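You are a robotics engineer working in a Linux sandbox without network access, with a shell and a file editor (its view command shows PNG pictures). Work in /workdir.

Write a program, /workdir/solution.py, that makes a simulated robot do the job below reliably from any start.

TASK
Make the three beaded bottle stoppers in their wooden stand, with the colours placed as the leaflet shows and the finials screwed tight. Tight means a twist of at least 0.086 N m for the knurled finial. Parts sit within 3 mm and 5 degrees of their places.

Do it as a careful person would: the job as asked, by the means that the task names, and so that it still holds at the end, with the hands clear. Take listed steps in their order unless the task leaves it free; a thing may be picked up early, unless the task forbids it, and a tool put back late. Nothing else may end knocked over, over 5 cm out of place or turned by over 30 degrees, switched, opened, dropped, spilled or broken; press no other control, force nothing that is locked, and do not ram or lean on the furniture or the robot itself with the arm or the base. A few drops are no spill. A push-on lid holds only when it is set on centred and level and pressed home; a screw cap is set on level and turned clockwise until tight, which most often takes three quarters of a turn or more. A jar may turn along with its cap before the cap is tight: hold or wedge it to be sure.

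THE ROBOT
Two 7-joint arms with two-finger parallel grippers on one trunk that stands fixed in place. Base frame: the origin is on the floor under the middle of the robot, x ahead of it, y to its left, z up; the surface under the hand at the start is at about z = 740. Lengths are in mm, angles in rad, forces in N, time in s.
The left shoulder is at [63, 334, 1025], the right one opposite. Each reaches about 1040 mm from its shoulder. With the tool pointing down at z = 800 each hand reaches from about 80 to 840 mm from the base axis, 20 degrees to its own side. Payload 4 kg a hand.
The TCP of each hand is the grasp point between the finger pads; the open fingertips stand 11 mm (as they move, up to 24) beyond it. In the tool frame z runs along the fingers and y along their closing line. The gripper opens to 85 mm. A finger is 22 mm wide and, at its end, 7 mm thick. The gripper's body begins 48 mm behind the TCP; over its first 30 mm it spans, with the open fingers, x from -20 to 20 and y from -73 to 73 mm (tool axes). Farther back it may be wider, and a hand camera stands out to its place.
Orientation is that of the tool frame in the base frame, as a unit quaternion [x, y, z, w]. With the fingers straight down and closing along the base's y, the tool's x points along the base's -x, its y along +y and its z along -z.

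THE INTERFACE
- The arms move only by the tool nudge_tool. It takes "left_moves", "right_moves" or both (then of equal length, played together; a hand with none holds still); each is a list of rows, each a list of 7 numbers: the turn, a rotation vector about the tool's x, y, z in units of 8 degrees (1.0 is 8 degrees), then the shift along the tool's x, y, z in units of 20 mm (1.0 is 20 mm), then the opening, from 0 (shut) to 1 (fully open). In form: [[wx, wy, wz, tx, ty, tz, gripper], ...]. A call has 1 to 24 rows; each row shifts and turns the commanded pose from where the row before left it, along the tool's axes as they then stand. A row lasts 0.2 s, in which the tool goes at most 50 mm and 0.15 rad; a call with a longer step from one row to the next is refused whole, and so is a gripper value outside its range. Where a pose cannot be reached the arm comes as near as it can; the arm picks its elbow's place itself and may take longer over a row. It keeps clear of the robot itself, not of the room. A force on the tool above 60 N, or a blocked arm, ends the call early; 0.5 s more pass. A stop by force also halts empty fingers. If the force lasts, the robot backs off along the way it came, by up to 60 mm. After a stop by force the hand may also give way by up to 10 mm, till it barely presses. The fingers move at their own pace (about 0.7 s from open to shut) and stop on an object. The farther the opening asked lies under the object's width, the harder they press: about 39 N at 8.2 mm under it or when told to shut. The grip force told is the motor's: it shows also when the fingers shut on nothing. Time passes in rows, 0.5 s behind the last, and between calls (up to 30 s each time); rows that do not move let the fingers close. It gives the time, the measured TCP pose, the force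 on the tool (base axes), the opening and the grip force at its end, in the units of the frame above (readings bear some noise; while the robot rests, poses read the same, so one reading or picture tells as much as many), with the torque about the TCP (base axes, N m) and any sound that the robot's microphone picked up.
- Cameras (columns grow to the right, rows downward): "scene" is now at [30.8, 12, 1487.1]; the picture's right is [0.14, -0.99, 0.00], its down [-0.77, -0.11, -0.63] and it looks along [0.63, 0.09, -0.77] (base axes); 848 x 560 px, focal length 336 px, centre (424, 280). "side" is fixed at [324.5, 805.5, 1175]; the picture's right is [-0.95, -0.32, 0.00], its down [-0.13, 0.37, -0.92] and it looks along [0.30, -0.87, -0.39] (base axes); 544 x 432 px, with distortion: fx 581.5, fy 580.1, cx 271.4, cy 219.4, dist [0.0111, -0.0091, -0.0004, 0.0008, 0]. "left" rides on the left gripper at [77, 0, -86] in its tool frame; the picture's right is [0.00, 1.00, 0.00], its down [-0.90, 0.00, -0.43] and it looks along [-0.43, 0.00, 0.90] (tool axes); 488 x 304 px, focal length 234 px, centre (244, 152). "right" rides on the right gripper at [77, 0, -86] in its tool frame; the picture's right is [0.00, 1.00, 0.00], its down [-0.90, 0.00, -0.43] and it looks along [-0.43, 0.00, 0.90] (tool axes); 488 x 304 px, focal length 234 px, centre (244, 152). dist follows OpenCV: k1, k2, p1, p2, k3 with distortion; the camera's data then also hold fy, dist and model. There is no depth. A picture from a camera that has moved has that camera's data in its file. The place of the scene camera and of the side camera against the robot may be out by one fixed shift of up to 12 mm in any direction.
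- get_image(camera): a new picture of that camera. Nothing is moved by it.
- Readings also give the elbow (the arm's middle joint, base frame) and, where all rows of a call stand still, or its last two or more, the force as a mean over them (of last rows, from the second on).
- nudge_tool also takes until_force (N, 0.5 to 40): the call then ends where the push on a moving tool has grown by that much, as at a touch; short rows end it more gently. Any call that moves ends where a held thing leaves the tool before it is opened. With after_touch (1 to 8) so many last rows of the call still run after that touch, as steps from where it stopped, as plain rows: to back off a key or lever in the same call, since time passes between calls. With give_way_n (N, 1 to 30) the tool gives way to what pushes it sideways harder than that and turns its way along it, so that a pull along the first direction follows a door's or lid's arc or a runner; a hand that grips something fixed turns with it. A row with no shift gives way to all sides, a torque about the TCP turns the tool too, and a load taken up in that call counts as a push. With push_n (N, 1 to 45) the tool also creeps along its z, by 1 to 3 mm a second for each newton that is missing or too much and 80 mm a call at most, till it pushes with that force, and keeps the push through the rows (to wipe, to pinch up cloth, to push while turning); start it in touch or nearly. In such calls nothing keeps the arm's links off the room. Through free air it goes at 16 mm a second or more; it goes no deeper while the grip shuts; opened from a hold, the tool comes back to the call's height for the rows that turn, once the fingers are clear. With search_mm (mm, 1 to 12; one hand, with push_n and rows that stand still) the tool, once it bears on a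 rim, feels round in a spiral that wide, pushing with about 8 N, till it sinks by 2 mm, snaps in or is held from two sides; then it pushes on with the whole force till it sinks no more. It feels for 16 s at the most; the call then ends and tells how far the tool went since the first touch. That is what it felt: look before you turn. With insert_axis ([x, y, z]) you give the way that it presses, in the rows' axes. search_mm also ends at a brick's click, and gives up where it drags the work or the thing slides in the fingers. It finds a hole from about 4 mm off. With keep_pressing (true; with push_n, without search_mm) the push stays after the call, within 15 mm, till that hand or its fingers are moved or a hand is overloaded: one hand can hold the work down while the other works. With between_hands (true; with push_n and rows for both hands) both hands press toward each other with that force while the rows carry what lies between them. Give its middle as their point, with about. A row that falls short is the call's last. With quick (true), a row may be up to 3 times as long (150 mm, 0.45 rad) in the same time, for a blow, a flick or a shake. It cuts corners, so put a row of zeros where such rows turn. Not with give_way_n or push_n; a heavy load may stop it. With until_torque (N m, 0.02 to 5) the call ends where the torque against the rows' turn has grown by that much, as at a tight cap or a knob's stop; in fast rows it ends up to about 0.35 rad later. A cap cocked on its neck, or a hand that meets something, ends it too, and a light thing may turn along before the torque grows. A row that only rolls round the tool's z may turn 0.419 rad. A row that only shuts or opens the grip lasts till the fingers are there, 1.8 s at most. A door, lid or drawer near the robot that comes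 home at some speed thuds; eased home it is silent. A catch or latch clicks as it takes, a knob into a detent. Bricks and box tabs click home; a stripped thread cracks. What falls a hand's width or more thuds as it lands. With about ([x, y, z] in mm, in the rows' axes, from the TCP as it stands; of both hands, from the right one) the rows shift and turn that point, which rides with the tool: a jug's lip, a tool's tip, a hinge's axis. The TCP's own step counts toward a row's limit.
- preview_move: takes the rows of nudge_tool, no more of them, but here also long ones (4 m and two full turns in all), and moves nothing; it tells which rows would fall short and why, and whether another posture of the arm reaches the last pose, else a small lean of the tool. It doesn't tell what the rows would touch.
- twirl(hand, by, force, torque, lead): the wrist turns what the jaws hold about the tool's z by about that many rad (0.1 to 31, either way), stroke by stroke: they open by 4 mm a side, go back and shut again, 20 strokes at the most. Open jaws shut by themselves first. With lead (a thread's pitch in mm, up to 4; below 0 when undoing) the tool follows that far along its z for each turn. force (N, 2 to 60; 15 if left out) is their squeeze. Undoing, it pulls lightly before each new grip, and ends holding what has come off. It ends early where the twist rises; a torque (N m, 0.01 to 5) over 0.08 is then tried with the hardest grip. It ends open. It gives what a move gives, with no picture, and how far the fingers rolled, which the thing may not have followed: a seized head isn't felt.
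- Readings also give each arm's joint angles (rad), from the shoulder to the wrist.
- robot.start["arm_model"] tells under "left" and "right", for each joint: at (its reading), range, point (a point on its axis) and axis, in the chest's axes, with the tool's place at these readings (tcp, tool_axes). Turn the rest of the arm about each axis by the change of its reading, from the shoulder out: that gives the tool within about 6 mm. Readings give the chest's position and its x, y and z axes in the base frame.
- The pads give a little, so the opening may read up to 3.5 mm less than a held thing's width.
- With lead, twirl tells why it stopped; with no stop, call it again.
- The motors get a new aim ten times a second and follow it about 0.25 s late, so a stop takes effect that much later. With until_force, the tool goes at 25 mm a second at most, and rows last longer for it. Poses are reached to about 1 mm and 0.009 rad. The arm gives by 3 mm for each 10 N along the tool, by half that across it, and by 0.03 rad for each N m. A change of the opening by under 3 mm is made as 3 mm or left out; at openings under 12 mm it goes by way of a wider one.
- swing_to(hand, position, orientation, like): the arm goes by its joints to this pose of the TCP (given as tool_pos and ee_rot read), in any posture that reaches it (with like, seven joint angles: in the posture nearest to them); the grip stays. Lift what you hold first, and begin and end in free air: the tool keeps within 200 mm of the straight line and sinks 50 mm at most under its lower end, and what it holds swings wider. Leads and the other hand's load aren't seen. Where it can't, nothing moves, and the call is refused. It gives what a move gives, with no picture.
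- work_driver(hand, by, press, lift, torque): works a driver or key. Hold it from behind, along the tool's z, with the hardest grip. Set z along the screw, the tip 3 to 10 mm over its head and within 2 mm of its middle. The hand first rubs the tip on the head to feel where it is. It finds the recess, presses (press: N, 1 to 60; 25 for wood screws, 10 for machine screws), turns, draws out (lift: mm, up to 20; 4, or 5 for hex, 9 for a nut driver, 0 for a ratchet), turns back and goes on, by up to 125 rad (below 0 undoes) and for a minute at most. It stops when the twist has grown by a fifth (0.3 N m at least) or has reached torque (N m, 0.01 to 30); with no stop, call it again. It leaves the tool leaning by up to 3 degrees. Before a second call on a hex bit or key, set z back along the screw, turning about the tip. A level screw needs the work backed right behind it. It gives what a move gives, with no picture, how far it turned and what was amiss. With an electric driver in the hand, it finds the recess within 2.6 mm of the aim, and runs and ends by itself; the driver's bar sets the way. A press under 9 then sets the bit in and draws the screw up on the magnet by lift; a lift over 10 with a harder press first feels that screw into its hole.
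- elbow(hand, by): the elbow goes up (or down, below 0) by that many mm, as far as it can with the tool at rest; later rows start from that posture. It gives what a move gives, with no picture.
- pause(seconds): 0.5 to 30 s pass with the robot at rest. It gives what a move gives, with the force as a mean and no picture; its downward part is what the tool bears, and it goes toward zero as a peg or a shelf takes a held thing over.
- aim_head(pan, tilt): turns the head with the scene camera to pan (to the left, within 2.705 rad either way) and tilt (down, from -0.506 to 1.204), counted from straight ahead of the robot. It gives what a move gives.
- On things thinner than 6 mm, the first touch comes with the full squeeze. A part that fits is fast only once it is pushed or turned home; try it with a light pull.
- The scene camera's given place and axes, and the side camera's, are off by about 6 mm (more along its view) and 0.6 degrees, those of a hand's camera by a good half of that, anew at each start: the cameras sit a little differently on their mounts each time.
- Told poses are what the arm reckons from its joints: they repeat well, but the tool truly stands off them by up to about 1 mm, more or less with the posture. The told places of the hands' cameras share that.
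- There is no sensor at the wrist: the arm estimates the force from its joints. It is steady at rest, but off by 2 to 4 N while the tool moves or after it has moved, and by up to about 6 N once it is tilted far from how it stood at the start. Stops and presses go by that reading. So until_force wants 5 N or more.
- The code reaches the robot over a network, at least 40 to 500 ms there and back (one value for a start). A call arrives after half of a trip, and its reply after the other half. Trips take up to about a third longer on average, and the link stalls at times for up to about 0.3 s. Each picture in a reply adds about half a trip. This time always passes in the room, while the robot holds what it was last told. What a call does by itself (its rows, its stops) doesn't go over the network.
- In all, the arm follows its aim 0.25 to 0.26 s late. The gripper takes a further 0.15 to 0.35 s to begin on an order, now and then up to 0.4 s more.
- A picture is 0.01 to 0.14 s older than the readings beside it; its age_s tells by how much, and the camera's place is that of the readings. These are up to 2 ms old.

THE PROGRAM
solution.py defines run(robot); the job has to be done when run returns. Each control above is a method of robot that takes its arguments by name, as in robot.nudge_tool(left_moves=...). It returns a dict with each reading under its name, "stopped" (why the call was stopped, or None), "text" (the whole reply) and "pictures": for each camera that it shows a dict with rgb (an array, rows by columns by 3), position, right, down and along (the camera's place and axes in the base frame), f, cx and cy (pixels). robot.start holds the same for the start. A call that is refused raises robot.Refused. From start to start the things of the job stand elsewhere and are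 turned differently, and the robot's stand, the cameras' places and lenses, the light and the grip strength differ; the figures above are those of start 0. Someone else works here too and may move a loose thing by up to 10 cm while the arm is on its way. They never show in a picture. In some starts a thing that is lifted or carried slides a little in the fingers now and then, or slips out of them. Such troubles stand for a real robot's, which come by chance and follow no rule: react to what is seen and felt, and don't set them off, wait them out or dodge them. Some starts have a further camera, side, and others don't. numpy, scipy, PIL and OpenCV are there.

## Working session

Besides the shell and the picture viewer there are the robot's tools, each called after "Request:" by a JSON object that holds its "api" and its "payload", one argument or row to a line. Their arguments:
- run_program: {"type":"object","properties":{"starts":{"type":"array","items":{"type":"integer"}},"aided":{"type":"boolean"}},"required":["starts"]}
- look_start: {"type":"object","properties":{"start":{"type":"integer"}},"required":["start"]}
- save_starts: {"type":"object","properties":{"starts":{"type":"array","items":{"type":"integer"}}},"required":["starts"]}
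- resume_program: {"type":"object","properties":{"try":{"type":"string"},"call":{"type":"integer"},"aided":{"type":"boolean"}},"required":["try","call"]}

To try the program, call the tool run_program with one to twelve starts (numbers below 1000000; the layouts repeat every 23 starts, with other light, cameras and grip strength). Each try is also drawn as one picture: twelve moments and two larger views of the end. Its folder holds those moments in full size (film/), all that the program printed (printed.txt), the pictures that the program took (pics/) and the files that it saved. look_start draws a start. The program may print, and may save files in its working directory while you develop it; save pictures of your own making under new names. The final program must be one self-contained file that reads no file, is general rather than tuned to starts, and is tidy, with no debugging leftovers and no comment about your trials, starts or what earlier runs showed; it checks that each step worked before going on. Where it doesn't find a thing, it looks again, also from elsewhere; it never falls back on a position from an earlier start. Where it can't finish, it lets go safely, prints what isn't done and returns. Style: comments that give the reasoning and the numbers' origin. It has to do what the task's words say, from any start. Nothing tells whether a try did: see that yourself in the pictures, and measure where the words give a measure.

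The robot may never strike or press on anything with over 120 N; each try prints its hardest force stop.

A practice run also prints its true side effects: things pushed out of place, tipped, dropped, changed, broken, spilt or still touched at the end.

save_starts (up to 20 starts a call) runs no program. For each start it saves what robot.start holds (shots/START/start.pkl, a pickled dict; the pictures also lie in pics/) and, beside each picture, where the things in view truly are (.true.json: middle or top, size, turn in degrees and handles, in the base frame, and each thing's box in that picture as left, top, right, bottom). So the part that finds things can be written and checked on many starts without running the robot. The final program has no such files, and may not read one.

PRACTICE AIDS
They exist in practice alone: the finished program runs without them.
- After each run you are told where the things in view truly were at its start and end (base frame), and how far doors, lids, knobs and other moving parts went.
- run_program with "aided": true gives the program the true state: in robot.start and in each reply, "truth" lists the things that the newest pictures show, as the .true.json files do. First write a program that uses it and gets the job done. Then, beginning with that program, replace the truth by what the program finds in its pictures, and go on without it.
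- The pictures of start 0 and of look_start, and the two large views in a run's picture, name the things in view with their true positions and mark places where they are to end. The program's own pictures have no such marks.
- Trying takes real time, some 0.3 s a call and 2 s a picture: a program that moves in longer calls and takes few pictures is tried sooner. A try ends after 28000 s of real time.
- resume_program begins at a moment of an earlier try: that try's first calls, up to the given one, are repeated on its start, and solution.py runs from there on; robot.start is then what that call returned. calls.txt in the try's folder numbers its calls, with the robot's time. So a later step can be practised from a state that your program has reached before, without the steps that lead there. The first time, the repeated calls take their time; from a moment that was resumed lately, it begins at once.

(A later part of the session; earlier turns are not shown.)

```bash
cd /workdir && cat src/e_plan.py; cat src/t_job.py
```

```text
# ---------------------------------------------------------------- planning
# One transfer by one arm.  hold is the part's grip point in the tool frame.
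Move = namedtuple("Move", "arm grasp_pos grasp_rot hold width spread place_pos place_rot")
YAWS = np.radians(np.arange(0, 360, 15))
TIP_GAP = 2.0       # left under the fingertips, twice the arm's own error


def grasps(arm, part, terrain, pitches, by_ends=False):
    """The free grasps of a part as (cost, TCP, orientation, hold, width, spread), best first.

    The jaws close across the part's axis, or along it if by_ends, and always
    level, so the hand may pitch about that line to gain reach.
    """
    kind = part.kind
    if abs(part.axis[2]) < np.cos(np.radians(12)):
        yaws = heading(part.axis) + np.pi * np.array([0, 1]) + by_ends * np.pi / 2
    elif kind is BLANK:
        yaws = part.spin + np.pi / 2 + np.arange(6) * np.pi / 3
    else:
        yaws = YAWS
    width = kind.outline[-1][1] - kind.outline[0][1] if by_ends else kind.width
    room = part.pos[2] - terrain.stand.floor(part.pos) - TIP_GAP
    found = []
    for yaw, pitch in itertools.product(yaws, np.radians(pitches)):
        # The fingertips' lower corner (11 mm off their middle) must stay off the floor:
        # grip less deep, and below 4 mm of depth nearer to that corner.
        rot, sine, cosine = tool_axes(yaw, pitch), abs(np.sin(pitch)), np.cos(pitch)
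        limit = kind.depth if part.upright else 8.0
        depth = min(limit, max(4.0, (room - 11 * sine) / cosine))
        aside = max(0.0, 11 - (room - depth * cosine) / sine) if sine > 0.01 else 0.0
        hold = np.array([-np.sign(pitch) * aside, 0.0, fingertip(width) - depth])
        pos = part.pos - rot @ hold
        rolls = [arm.wrist_roll(pos + rise * UP, rot) for rise in (0, 60)]
        if None in rolls or aside > 7:
            continue
        # A wide opening with room round it forgives most; in a tight spot take less.
        for cost, (spread, margin) in enumerate(((18, 8), (14, 4), (9, 2))):
            if max(terrain.lift(pos, rot, width + s, margin) for s in (0, spread)) < 0:
                found.append((cost + 3 * abs(pitch) + 0.25 * abs(rolls[0]), pos, rot, hold, width, spread))
                break
    return sorted(found, key=lambda g: g[0])


def righting(part, rot, goal):
    """The turn about the closing line that brings the part's axis nearest to goal."""
    line = rot[:, 1]
    axis = part.axis - line * (part.axis @ line)
    return turn(swing(unit(axis), goal))


def placings(arm, grasp, rot, point, spins, terrain, drop):
    """Free release poses as (cost, TCP, orientation) that set the held part at point,
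    or at most `drop` over it where the fingers would meet something first."""
    _, _, _, hold, width, _ = grasp
    found = []
    for spin in spins:
        place_rot = about_z(spin) @ rot
        pos = point - place_rot @ hold
        rolls = [arm.wrist_roll(pos + rise * UP, place_rot) for rise in (0, 75)]
        if None in rolls:
            continue
        lift = max(terrain.lift(pos, place_rot, width + s, 3) for s in (0, 12)) + 1
        if lift < drop:
            cost = 0.3 * abs(rolls[0]) + 0.1 * abs(wrap(spin)) + 0.1 * max(lift, 0)
            found.append((cost, pos + max(lift, 0) * UP, place_rot))
    return sorted(found, key=lambda p: p[0])


def plan_fitting(arms, part, socket, terrain):
    """The best single move from where the part is to its seat, or None."""
    stand, kind = terrain.stand, part.kind
    if kind is BLANK and not part.upright:
        pitches = (-35, -45, 35, 45)        # it cannot be stood up, so it is turned on the way
    elif not part.upright:
        return None
    else:
        pitches = (0,) if kind is FINIAL else (0, 10, 18, 26, -10, -18)     # twirl needs a plumb hand
    best = None
    for arm in arms:
        for grasp in grasps(arm, part, terrain, pitches):
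            if best and grasp[0] > best[0]:
                break
            rot = righting(part, grasp[2], UP) @ grasp[2]
            if rot[2, 2] > -0.5:
                continue
            spins = YAWS
            if kind is BLANK:               # the gripped flats go along the socket's
                spins = stand.yaw - heading(rot[:, 1]) + np.arange(6) * np.pi / 3
            drop = 18 if kind is BLANK else 8
            for cost, pos, place_rot in placings(arm, grasp, rot, stand.socket(socket, kind.seat),
                                                 spins, terrain, drop)[:1]:
                if not best or grasp[0] + cost < best[0]:
                    best = grasp[0] + cost, Move(arm, *grasp[1:], pos, place_rot)


def free_spots(arms, terrain):
    """Level, open places on the table before the board that both arms reach with ease."""
    stand, spots = terrain.stand, []
    around = np.vstack([radius * CIRCLE for radius in (0, 22, 45)])
    for x, y in itertools.product((-235, -275), range(-240, 241, 40)):
        spot = stand.to_base((x, y, TABLE_Z))
        spans = [apart(spot, arm.shoulder) for arm in arms]
        if max(spans) < 670 and terrain.depth(spot + around, 13).max() < 1:
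            spots.append((max(spans) - x, spot))
    return [spot for _, spot in sorted(spots, key=lambda s: s[0])]


def plan_staging(arms, part, terrain):
    """A move to a free spot that brings the part a step nearer to being fitted, or None.

    The hand can pitch through little more than a right angle over the table, so an
    upside-down finial is first laid on its side.  What cannot be turned where it
    lies is first brought near as it is.
    """
    tries = []                              # (pitches, by its ends, where its axis is to point)
    if part.axis[2] < -0.5:
        tries.append(((-35, 45, -42, 55), False, "level"))
    elif not part.upright and part.kind is not BLANK:
        tries.append(((-35, 45, -42, -28, 55, 35), False, "up"))
    tries.append(((0, 10, 18, 26, 34, -10, -18), False, "as it is"))
    if abs(part.axis[2]) < 0.5 and part.kind is not BLANK:
        tries.append(((0, 10, 18, 26, 34, -10, -18), True, "as it is"))
    spots = free_spots(arms, terrain)[:6]
    for pitches, by_ends, aim in tries:
        options = [(g[0] + 0.5 * pitches.index(round(np.degrees(np.arcsin(g[2][2, 0])))), arm, g)
                   for arm in arms for g in grasps(arm, part, terrain, pitches, by_ends)]
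        for _, arm, grasp in sorted(options, key=lambda o: o[0])[:12]:
            change = np.eye(3)
            if aim == "up":
                change = righting(part, grasp[2], UP)
            elif aim == "level":
                change = righting(part, grasp[2], -unit(grasp[2][:, 2] * (1, 1, 0)))
            axis = change @ part.axis
            if (change @ grasp[2])[2, 2] > -0.4:
                continue
            for spot in spots:
                point = spot + under(part.kind, axis) * UP
                for _, pos, rot in placings(arm, grasp, change @ grasp[2], point, YAWS, terrain, 9):
                    # What stays on its side must lie so that it can be stood up from there.
                    after = rot @ grasp[2].T @ part.axis
                    if abs(after[2]) > 0.5 or any(
                            abs(wrap(heading(after) - heading(point - a.shoulder))) < 1.9 for a in arms):
                        return Move(arm, *grasp[1:], pos, rot)
    return None


def viewpoints(arm, target, terrain, distance):
    """Free poses as (cost, TCP, orientation, line of sight) with the target on the
    hand's axis; the hand leans outwards where it has to for reach."""
    outward = heading(target - arm.shoulder)
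    found = []
    for lean, yaw in itertools.product(np.radians((0, 14, 28, 40)), outward + np.radians(range(-140, 141, 20))):
        rot = tool_axes(outward, lean) @ tool_axes(outward).T @ tool_axes(yaw)
        pos = target - distance * rot[:, 2]
        rise = max(0.0, terrain.lift(pos, rot, FULL_OPEN, 8) + 12)
        pos = pos - rise * rot[:, 2] / np.cos(lean)
        eye = pos + rot @ CAMERA
        if (rise < 150 and arm.wrist_roll(pos, rot) is not None and not terrain.hides(eye, target)
                and terrain.lift(pos, rot, FULL_OPEN, 8) < -8):
            found.append((rise / 60 + lean + 0.1 * abs(yaw - outward), pos, rot, unit(eye - target)))
    return found


def next_view(options, taken):
    """The viewpoint that is close and differs most from the lines of sight so far."""
    def merit(option):
        return 3 * min([np.linalg.norm(option[3] - sight) for sight in taken] + [0.8]) - option[0]
    return max(options, key=merit)

import pickle, time
KINDS={'blank':BLANK,'disc':DISC,'swirl':SWIRL,'finial':FINIAL}
_call=Arm.call
def call(self,tool,**a):
    r=_call(self,tool,**a)
    if DEBUG: print(tool,self.name,len(a.get(self.name+'_moves',[])),r.get('stopped'),self.pos,np.round(self.readings[self.name+'_joint angles'],2),self.wrist_roll(self.pos,self.rot,.3), r['text'][:0])
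    return r
DEBUG=False
Arm.call=call
class Job:
    def __init__(s,robot):
        s.robot=robot; rd=dict(robot.start)
        s.arms=[Arm(robot,rd,'left'),Arm(robot,rd,'right')]
        s.log=[]; s.truth=list(robot.start['truth'])
    def pic(s,arm,tag,cam=None):
        r=s.robot.get_image(camera=cam or arm.name); p=r['pictures'][cam or arm.name]
        s.truth=r['truth']
        s.log.append(dict(tag=tag,arm=arm.name,pic=dict(p),pos=arm.pos,rot=arm.rot,opening=arm.opening,truth=r['truth']))
    def terrain(s,skip=None): return Terrain(s.stand,[p for p in s.parts if p is not skip])
    def use(s,arm):
        for o in s.arms:
            if o is not arm and not o.parked:
                o.travel(*o.park_pose(),s.terrain()); o.parked=True
    def look(s,arm,target,n,dist,tag,skip=None):
        s.use(arm); arm.asked=85.
        ter=s.terrain(); opts=viewpoints(arm,target,ter,dist); taken=[]
        for i in range(n):
            o=next_view(opts,taken); taken.append(o[3])
            arm.travel(o[1],o[2],ter); s.pic(arm,tag)
    def run(s):
        t0=time.time()
        for a in s.arms:
            a.unwind(); print(a.pos,s.arms[0].readings[a.name+'_joint angles'])
        a=s.arms[0]; a.call('aim_head',pan=0,tilt=0.9); s.pic(a,'scene','scene')
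        T={(t['name'],tuple(t['centre'])):t for t in s.truth+s.robot.start['truth']}.values()
        st=[t for t in T if t['name']=='stopper stand'][0]
        print([t for t in T if 'leaflet' in t['name']],st['centre'])
        s.stand=Stand(np.add(st['centre'],(0,0,27)),0.)
        s.parts=[]
        for t in T:
            for k in KINDS:
                if k in t['name']:
                    s.parts.append(Part(KINDS[k],np.add(t['centre'],(0,0,-3*(k=='blank'))),colour=t['name'].split()[0] if 'bead' in t['name'] else None))
        for a in s.arms:
            s.look(a,s.stand.pos,5,110,'calib')
            s.use(a)
            for x,y in ([(-60,40),(90,40),(90,220),(-60,220)] if a.side>0 else [(-60,-110),(90,-110),(120,-310),(-60,-310)]):
                rot=tool_axes(0.,0.445); eye=s.stand.to_base((x,y,250)); pos=eye-rot@(77,0,-86)
                if a.wrist_roll(pos,rot) is None: print('survey out of reach',x,y); continue
                a.travel(pos,rot,s.terrain()); s.pic(a,'survey')
            s.pic(a,'scene2','scene') if 0 else None
            opts=viewpoints(a,s.stand.to_base((224,0,0)),s.terrain(),130)
            if opts:
                o=max(opts,key=lambda o:3*o[3]@(-.82,0,.57)-o[0]); print('leaflet',o[0],o[1],o[2],o[3],a.wrist_roll(o[1],o[2])); a.travel(o[1],o[2],s.terrain()); s.pic(a,'leaflet')
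            for p in s.parts:
                if (p.pos[1]>20)==(a.side>0):
                    s.look(a,p.pos,4 if p.kind is FINIAL else 2,45 if p.kind is not BLANK else 80,'look '+p.name+str(p.pos))
        print('real',time.time()-t0)
def run(robot):
    j=Job(robot)
    try: j.run()
    finally: pickle.dump(j.log,open('log.pkl','wb'))
```

View /workdir/start0/pics/000_scene.png

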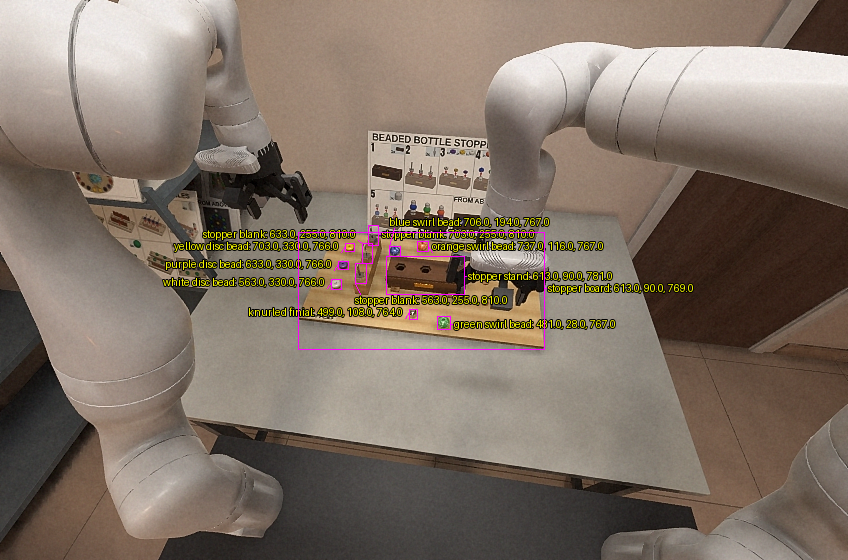

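```bash
cd /workdir && ls . runs v | head -120; cat dev.py; cat data.py; cat sheet.py; nproc; free -g
```

```text
.:
data.py
dev.py
e1.py
e2.py
e3.py
e4.py
e5.py
lib0.py
mont.py
pics
runs
sheet.py
shots
solution.py
src
start0
tru.py
tru2.py
v
x1.py
x10.py
x2.py
x3.py
x4.py
x5.py
x6.py
x7.py
x8.py
x9.py

runs:
003_start0
004_start0
005_start0
006_start0
007_start0
008_start0
009_start0
010_start0
011_start4
012_start10
012_start4
012_start8
013_start4
014_start10
014_start4
015_start1
015_start18
015_start2
015_start20
015_start3
015_start7
015_start8

v:
a.png
b.png
c.png
feat.pkl
sc0.png
sc1.png
import numpy as np,cv2,time,sys
np.set_printoptions(precision=2,suppress=True,linewidth=170)
exec(''.join(open('/workdir/src/'+f).read() for f in ('a_head.py','b_space.py','c_arm.py','d_vision.py','e_plan.py')))
from data import *
from sheet import sheet
class FakeArm:
    def __init__(s): s.mount=np.zeros(6)
def views_of(r,arms=None):
    L=load(r); arms=arms or {'left':FakeArm(),'right':FakeArm()}
    out=[]
    for l in L:
        a=None
        if not l['tag'].startswith('scene'):
            a=arms[l['arm']]; a.pos,a.rot,a.opening=l['pos'],l['rot'],l['opening']
        v=View(l['pic'],a); v.tag=l['tag']; v.name=l['arm']; v.truth=l['truth']; out.append(v)
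    return out,arms
def true_stand(V):
    for v in V:
        for t in v.truth:
            if t['name']=='stopper stand': return Stand(np.add(t['centre'],(0,0,27)),0)
def draw(v,lines,sc=2,col=(255,0,255),im=None):
    if im is None: im=cv2.resize(v.rgb,None,fx=sc,fy=sc,interpolation=cv2.INTER_CUBIC)
    for p in ((v.project(lines.mean(1))+.5)*sc-.5): cv2.circle(im,(int(round(p[0])),int(round(p[1]))),0,col,-1)
    return im
KINDS={'blank':BLANK,'disc':DISC,'swirl':SWIRL,'finial':FINIAL}
def calibrated(r):
    V,arms=views_of(r); ts=true_stand(V); st={}
    for n,a in arms.items():
        st[n],q=fit_stand([v for v in V if v.tag in('calib','survey') and v.name==n],ts,a)
    return V,arms,ts,st
def groups(V):
    G={}
    for v in V:
        if v.tag.startswith('look'): G.setdefault(v.tag,[]).append(v)
    for tag,vs in G.items():
        c=np.array(tag.split('[')[1][:-1].split(),float); k=[k for k in KINDS if k in tag][0]
        ts=[min([t for t in v.truth if k in t['name']] or [dict(centre=[0,0,0])],key=lambda t:np.linalg.norm(t['centre']-c)) for v in vs]
        if all(np.linalg.norm(t['centre']-c)<4 for t in ts): yield KINDS[k],ts[0],vs
def crop(v,part,size=60,sc=4,show=True,floor=0):
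    u=v.project(part.pos); u0=np.round(u).astype(int)-size//2
    im=cv2.getRectSubPix(v.rgb,(size,size),tuple(map(float,u0+(size-1)/2)))
    im=cv2.resize(im,None,fx=sc,fy=sc,interpolation=cv2.INTER_CUBIC)
    if show:
        L,w,_=outline(part,v.eye,floor)
        for p,ww in zip((v.project(L.mean(1))-u0+.5)*sc-.5,w):
            if ww>.99: cv2.circle(im,(int(round(p[0])),int(round(p[1]))),1,(0,255,255),-1)
    return im
import pickle,glob,numpy as np
RUNS=['014_start4','014_start10']+['015_start%d'%s for s in (1,2,3,7,8,18,20)]
_c={}
def load(r):
    if r not in _c: _c[r]=pickle.load(open(f'runs/{r}/log.pkl','rb'))
    return _c[r]
def proj(p,X):
    d=np.asarray(X,float)-p['position']; z=d@np.array(p['along'])
    return np.stack([p['cx']+p['f']*(d@np.array(p['right']))/z,p['cy']+p['f']*(d@np.array(p['down']))/z],-1)
import pickle,sys,cv2,numpy as np
def sheet(ims,cols,out,labels=None):
    h=max(i.shape[0] for i in ims); w=max(i.shape[1] for i in ims)
    rows=(len(ims)+cols-1)//cols
    S=np.zeros((rows*h,cols*w,3),np.uint8)
    for k,i in enumerate(ims):
        if i.ndim==2: i=np.dstack([i]*3)
        y,x=k//cols*h,k%cols*w
        S[y:y+i.shape[0],x:x+i.shape[1]]=np.clip(i,0,255)
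        if labels: cv2.putText(S,str(labels[k]),(x+3,y+12),0,0.4,(255,0,0),1)
    cv2.imwrite(out,S[...,::-1])
if __name__=='__main__':
    L=pickle.load(open(sys.argv[1]+'/log.pkl','rb'))
    sel=[l for l in L if sys.argv[2] in l['tag']]
    sheet([l['pic']['rgb'] for l in sel],int(sys.argv[3]),sys.argv[4],[l['tag'] for l in sel])
2
               total        used        free      shared  buff/cache   available
Mem:               3           0           3           0           0           3
Swap:              0           0           0
```

```bash
cd /workdir && df -h . | tail -1 && du -sh runs && ls runs/015_start1 runs/015_start1/pics | head -30 && cat x9.py | head -60 && cat x10.py | head -60; head -c 1500 runs/015_start1/calls.txt
```

```text
/dev/vda        252G  2.0G   80G   3% /
473M	runs
runs/015_start1:
calls.txt
film
film.png
log.pkl
pics
printed.txt
solution.py

runs/015_start1/pics:
000_left.json
000_left.png
000_right.json
000_right.png
000_scene.json
000_scene.png
000_side.json
000_side.png
006_scene.json
006_scene.png
008_left.json
008_left.png
011_left.json
011_left.png
015_left.json
015_left.png
019_left.json
019_left.png
022_left.json
022_left.png
from dev import *
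ims=[]
for r in RUNS[:6]:
    V,arms,ts,st=calibrated(r)
    for v in V:
        if v.tag!='leaflet': continue
        s,y=np.meshgrid(np.arange(160,-20,-1.),np.arange(160,-160,-1.),indexing='ij')
        a=np.arctan(LEAFLET_SLOPE)
        P=st[v.name].to_base(np.dstack([LEAFLET_FOOT+4+s*np.cos(a),y,TABLE_Z+s*np.sin(a)]))
        im=v.sample(v.rgb,v.project(P)); im=cv2.resize(im,None,fx=1.5,fy=1.5,interpolation=cv2.INTER_CUBIC)
        ims.append(im)
        if r==RUNS[3] and v.name=='left':
            big=cv2.resize(v.sample(v.rgb,v.project(P)),None,fx=5,fy=5,interpolation=cv2.INTER_CUBIC)
            for k in range(0,320,20): cv2.putText(big,str(160-k),(k*5,12),0,.45,(255,0,0),1); big[:,k*5:k*5+1][::6]=(255,0,0)
            for k in range(0,180,20): cv2.putText(big,str(160-k),(0,k*5),0,.45,(255,0,0),1); big[k*5][::6]=(255,0,0)
            cv2.imwrite('v/b.png',big[...,::-1])
sheet(ims,4,'v/a.png')
from dev import *
for r in RUNS:
    V,arms,ts,st=calibrated(r)
    print(r,[ (lambda x:x and (''.join(c[0] for o in x[0].values() for c in o),x[1]))(read_leaflet(v,st[v.name])) for v in V if v.tag=='leaflet'])
    line=[]
    for kind,t,vs in groups(V):
        c=np.array(t['centre'],float); s=st[vs[0].name]; t0=time.time()
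        S=Sighting(kind,c+(5,-4,0),s,18)
        for v in vs[:3]: S.add(v)
        p,lead=S.best(); fl=s.floor(p.pos); refine(p,S.views,fl)
        col=colour_at(vs,p.pos); cn=min(COLOURS[kind],key=lambda n:unlike(col,COLOURS[kind][n]))
        if kind is BLANK: c[2]-=3
        # negative: empty place
        N=Sighting(kind,c+(-42,0,0) if kind is not BLANK else c+(0,-45,0),s,18)
        for v in vs[:2]: N.add(v)
        q,_=N.best()
        print(f"   {t['name'][:12]:12} {cn:7} err",p.pos-c-(s.pos-ts.pos),f"ax {p.axis[2]:.0f} {np.degrees(heading(p.axis)):.0f} t{t['tilt']} lead {lead:.0f}",np.array([likeness(p,v,fl) for v in vs]),'neg',np.array([likeness(q,v,s.floor(q.pos)) for v in vs[:2]]),f'{time.time()-t0:.1f}s') if r in RUNS[:3] or t['tilt']==90 else 0
1 7.6 s swing_to
2 15.1 s swing_to
3 16.6 s aim_head
4 16.9 s get_image
5 21.3 s nudge_tool
6 21.6 s get_image
7 25.9 s nudge_tool
8 26.2 s get_image
9 32.8 s nudge_tool
10 35.6 s nudge_tool
11 35.9 s get_image
12 41.8 s nudge_tool
13 43.5 s nudge_tool
14 43.9 s get_image
15 48.8 s nudge_tool
16 49.1 s get_image
17 51.2 s nudge_tool
18 51.5 s get_image
19 53.3 s nudge_tool
20 53.6 s get_image
21 56.2 s nudge_tool
22 56.5 s get_image
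23 58.3 s nudge_tool
24 58.6 s get_image
25 64.1 s nudge_tool
26 64.4 s get_image
27 68.8 s nudge_tool
28 69.1 s get_image
29 70.3 s nudge_tool
30 75.1 s nudge_tool
31 76.3 s nudge_tool
32 76.6 s get_image
33 82.0 s nudge_tool
34 83.5 s nudge_tool
35 83.9 s get_image
36 85.4 s nudge_tool
37 89.6 s nudge_tool
38 91.2 s nudge_tool
39 91.5 s get_image
40 93.5 s nudge_tool
41 97.3 s nudge_tool
42 97.6 s get_image
43 102.6 s nudge_tool
44 102.9 s get_image
45 108.5 s nudge_tool
46 110.1 s nudge_tool
47 110.4 s get_image
48 111.9 s nudge_tool
49 116.1 s nudge_tool
50 117.5 s nudge_tool
51 117.8 s get_image
52 120.0 s nudge_tool
53 124.0 s nudge_tool
54 124.3 s get_image
55 129.2 s nudge_tool
56 129.6 s get_image
57 134.2 s nudge_tool
58 135.8 s nudge_tool
59 136.1 s get_image
60 137.7 s nudge_tool
61 141.9 s nudge_tool
62 143.3 s nudge_tool
63 143.6 s get_image
64 147.1 s nudge_tool
65 150.7 s nudge_tool
66 150.9 s get_image
67 155.3 s nudge_tool
68 155.6 s get_image
69 161.4 s nudge_tool
70 164.2 s nudge_tool
71 164.5 s get_image
72 170.2 s nudge_tool
```

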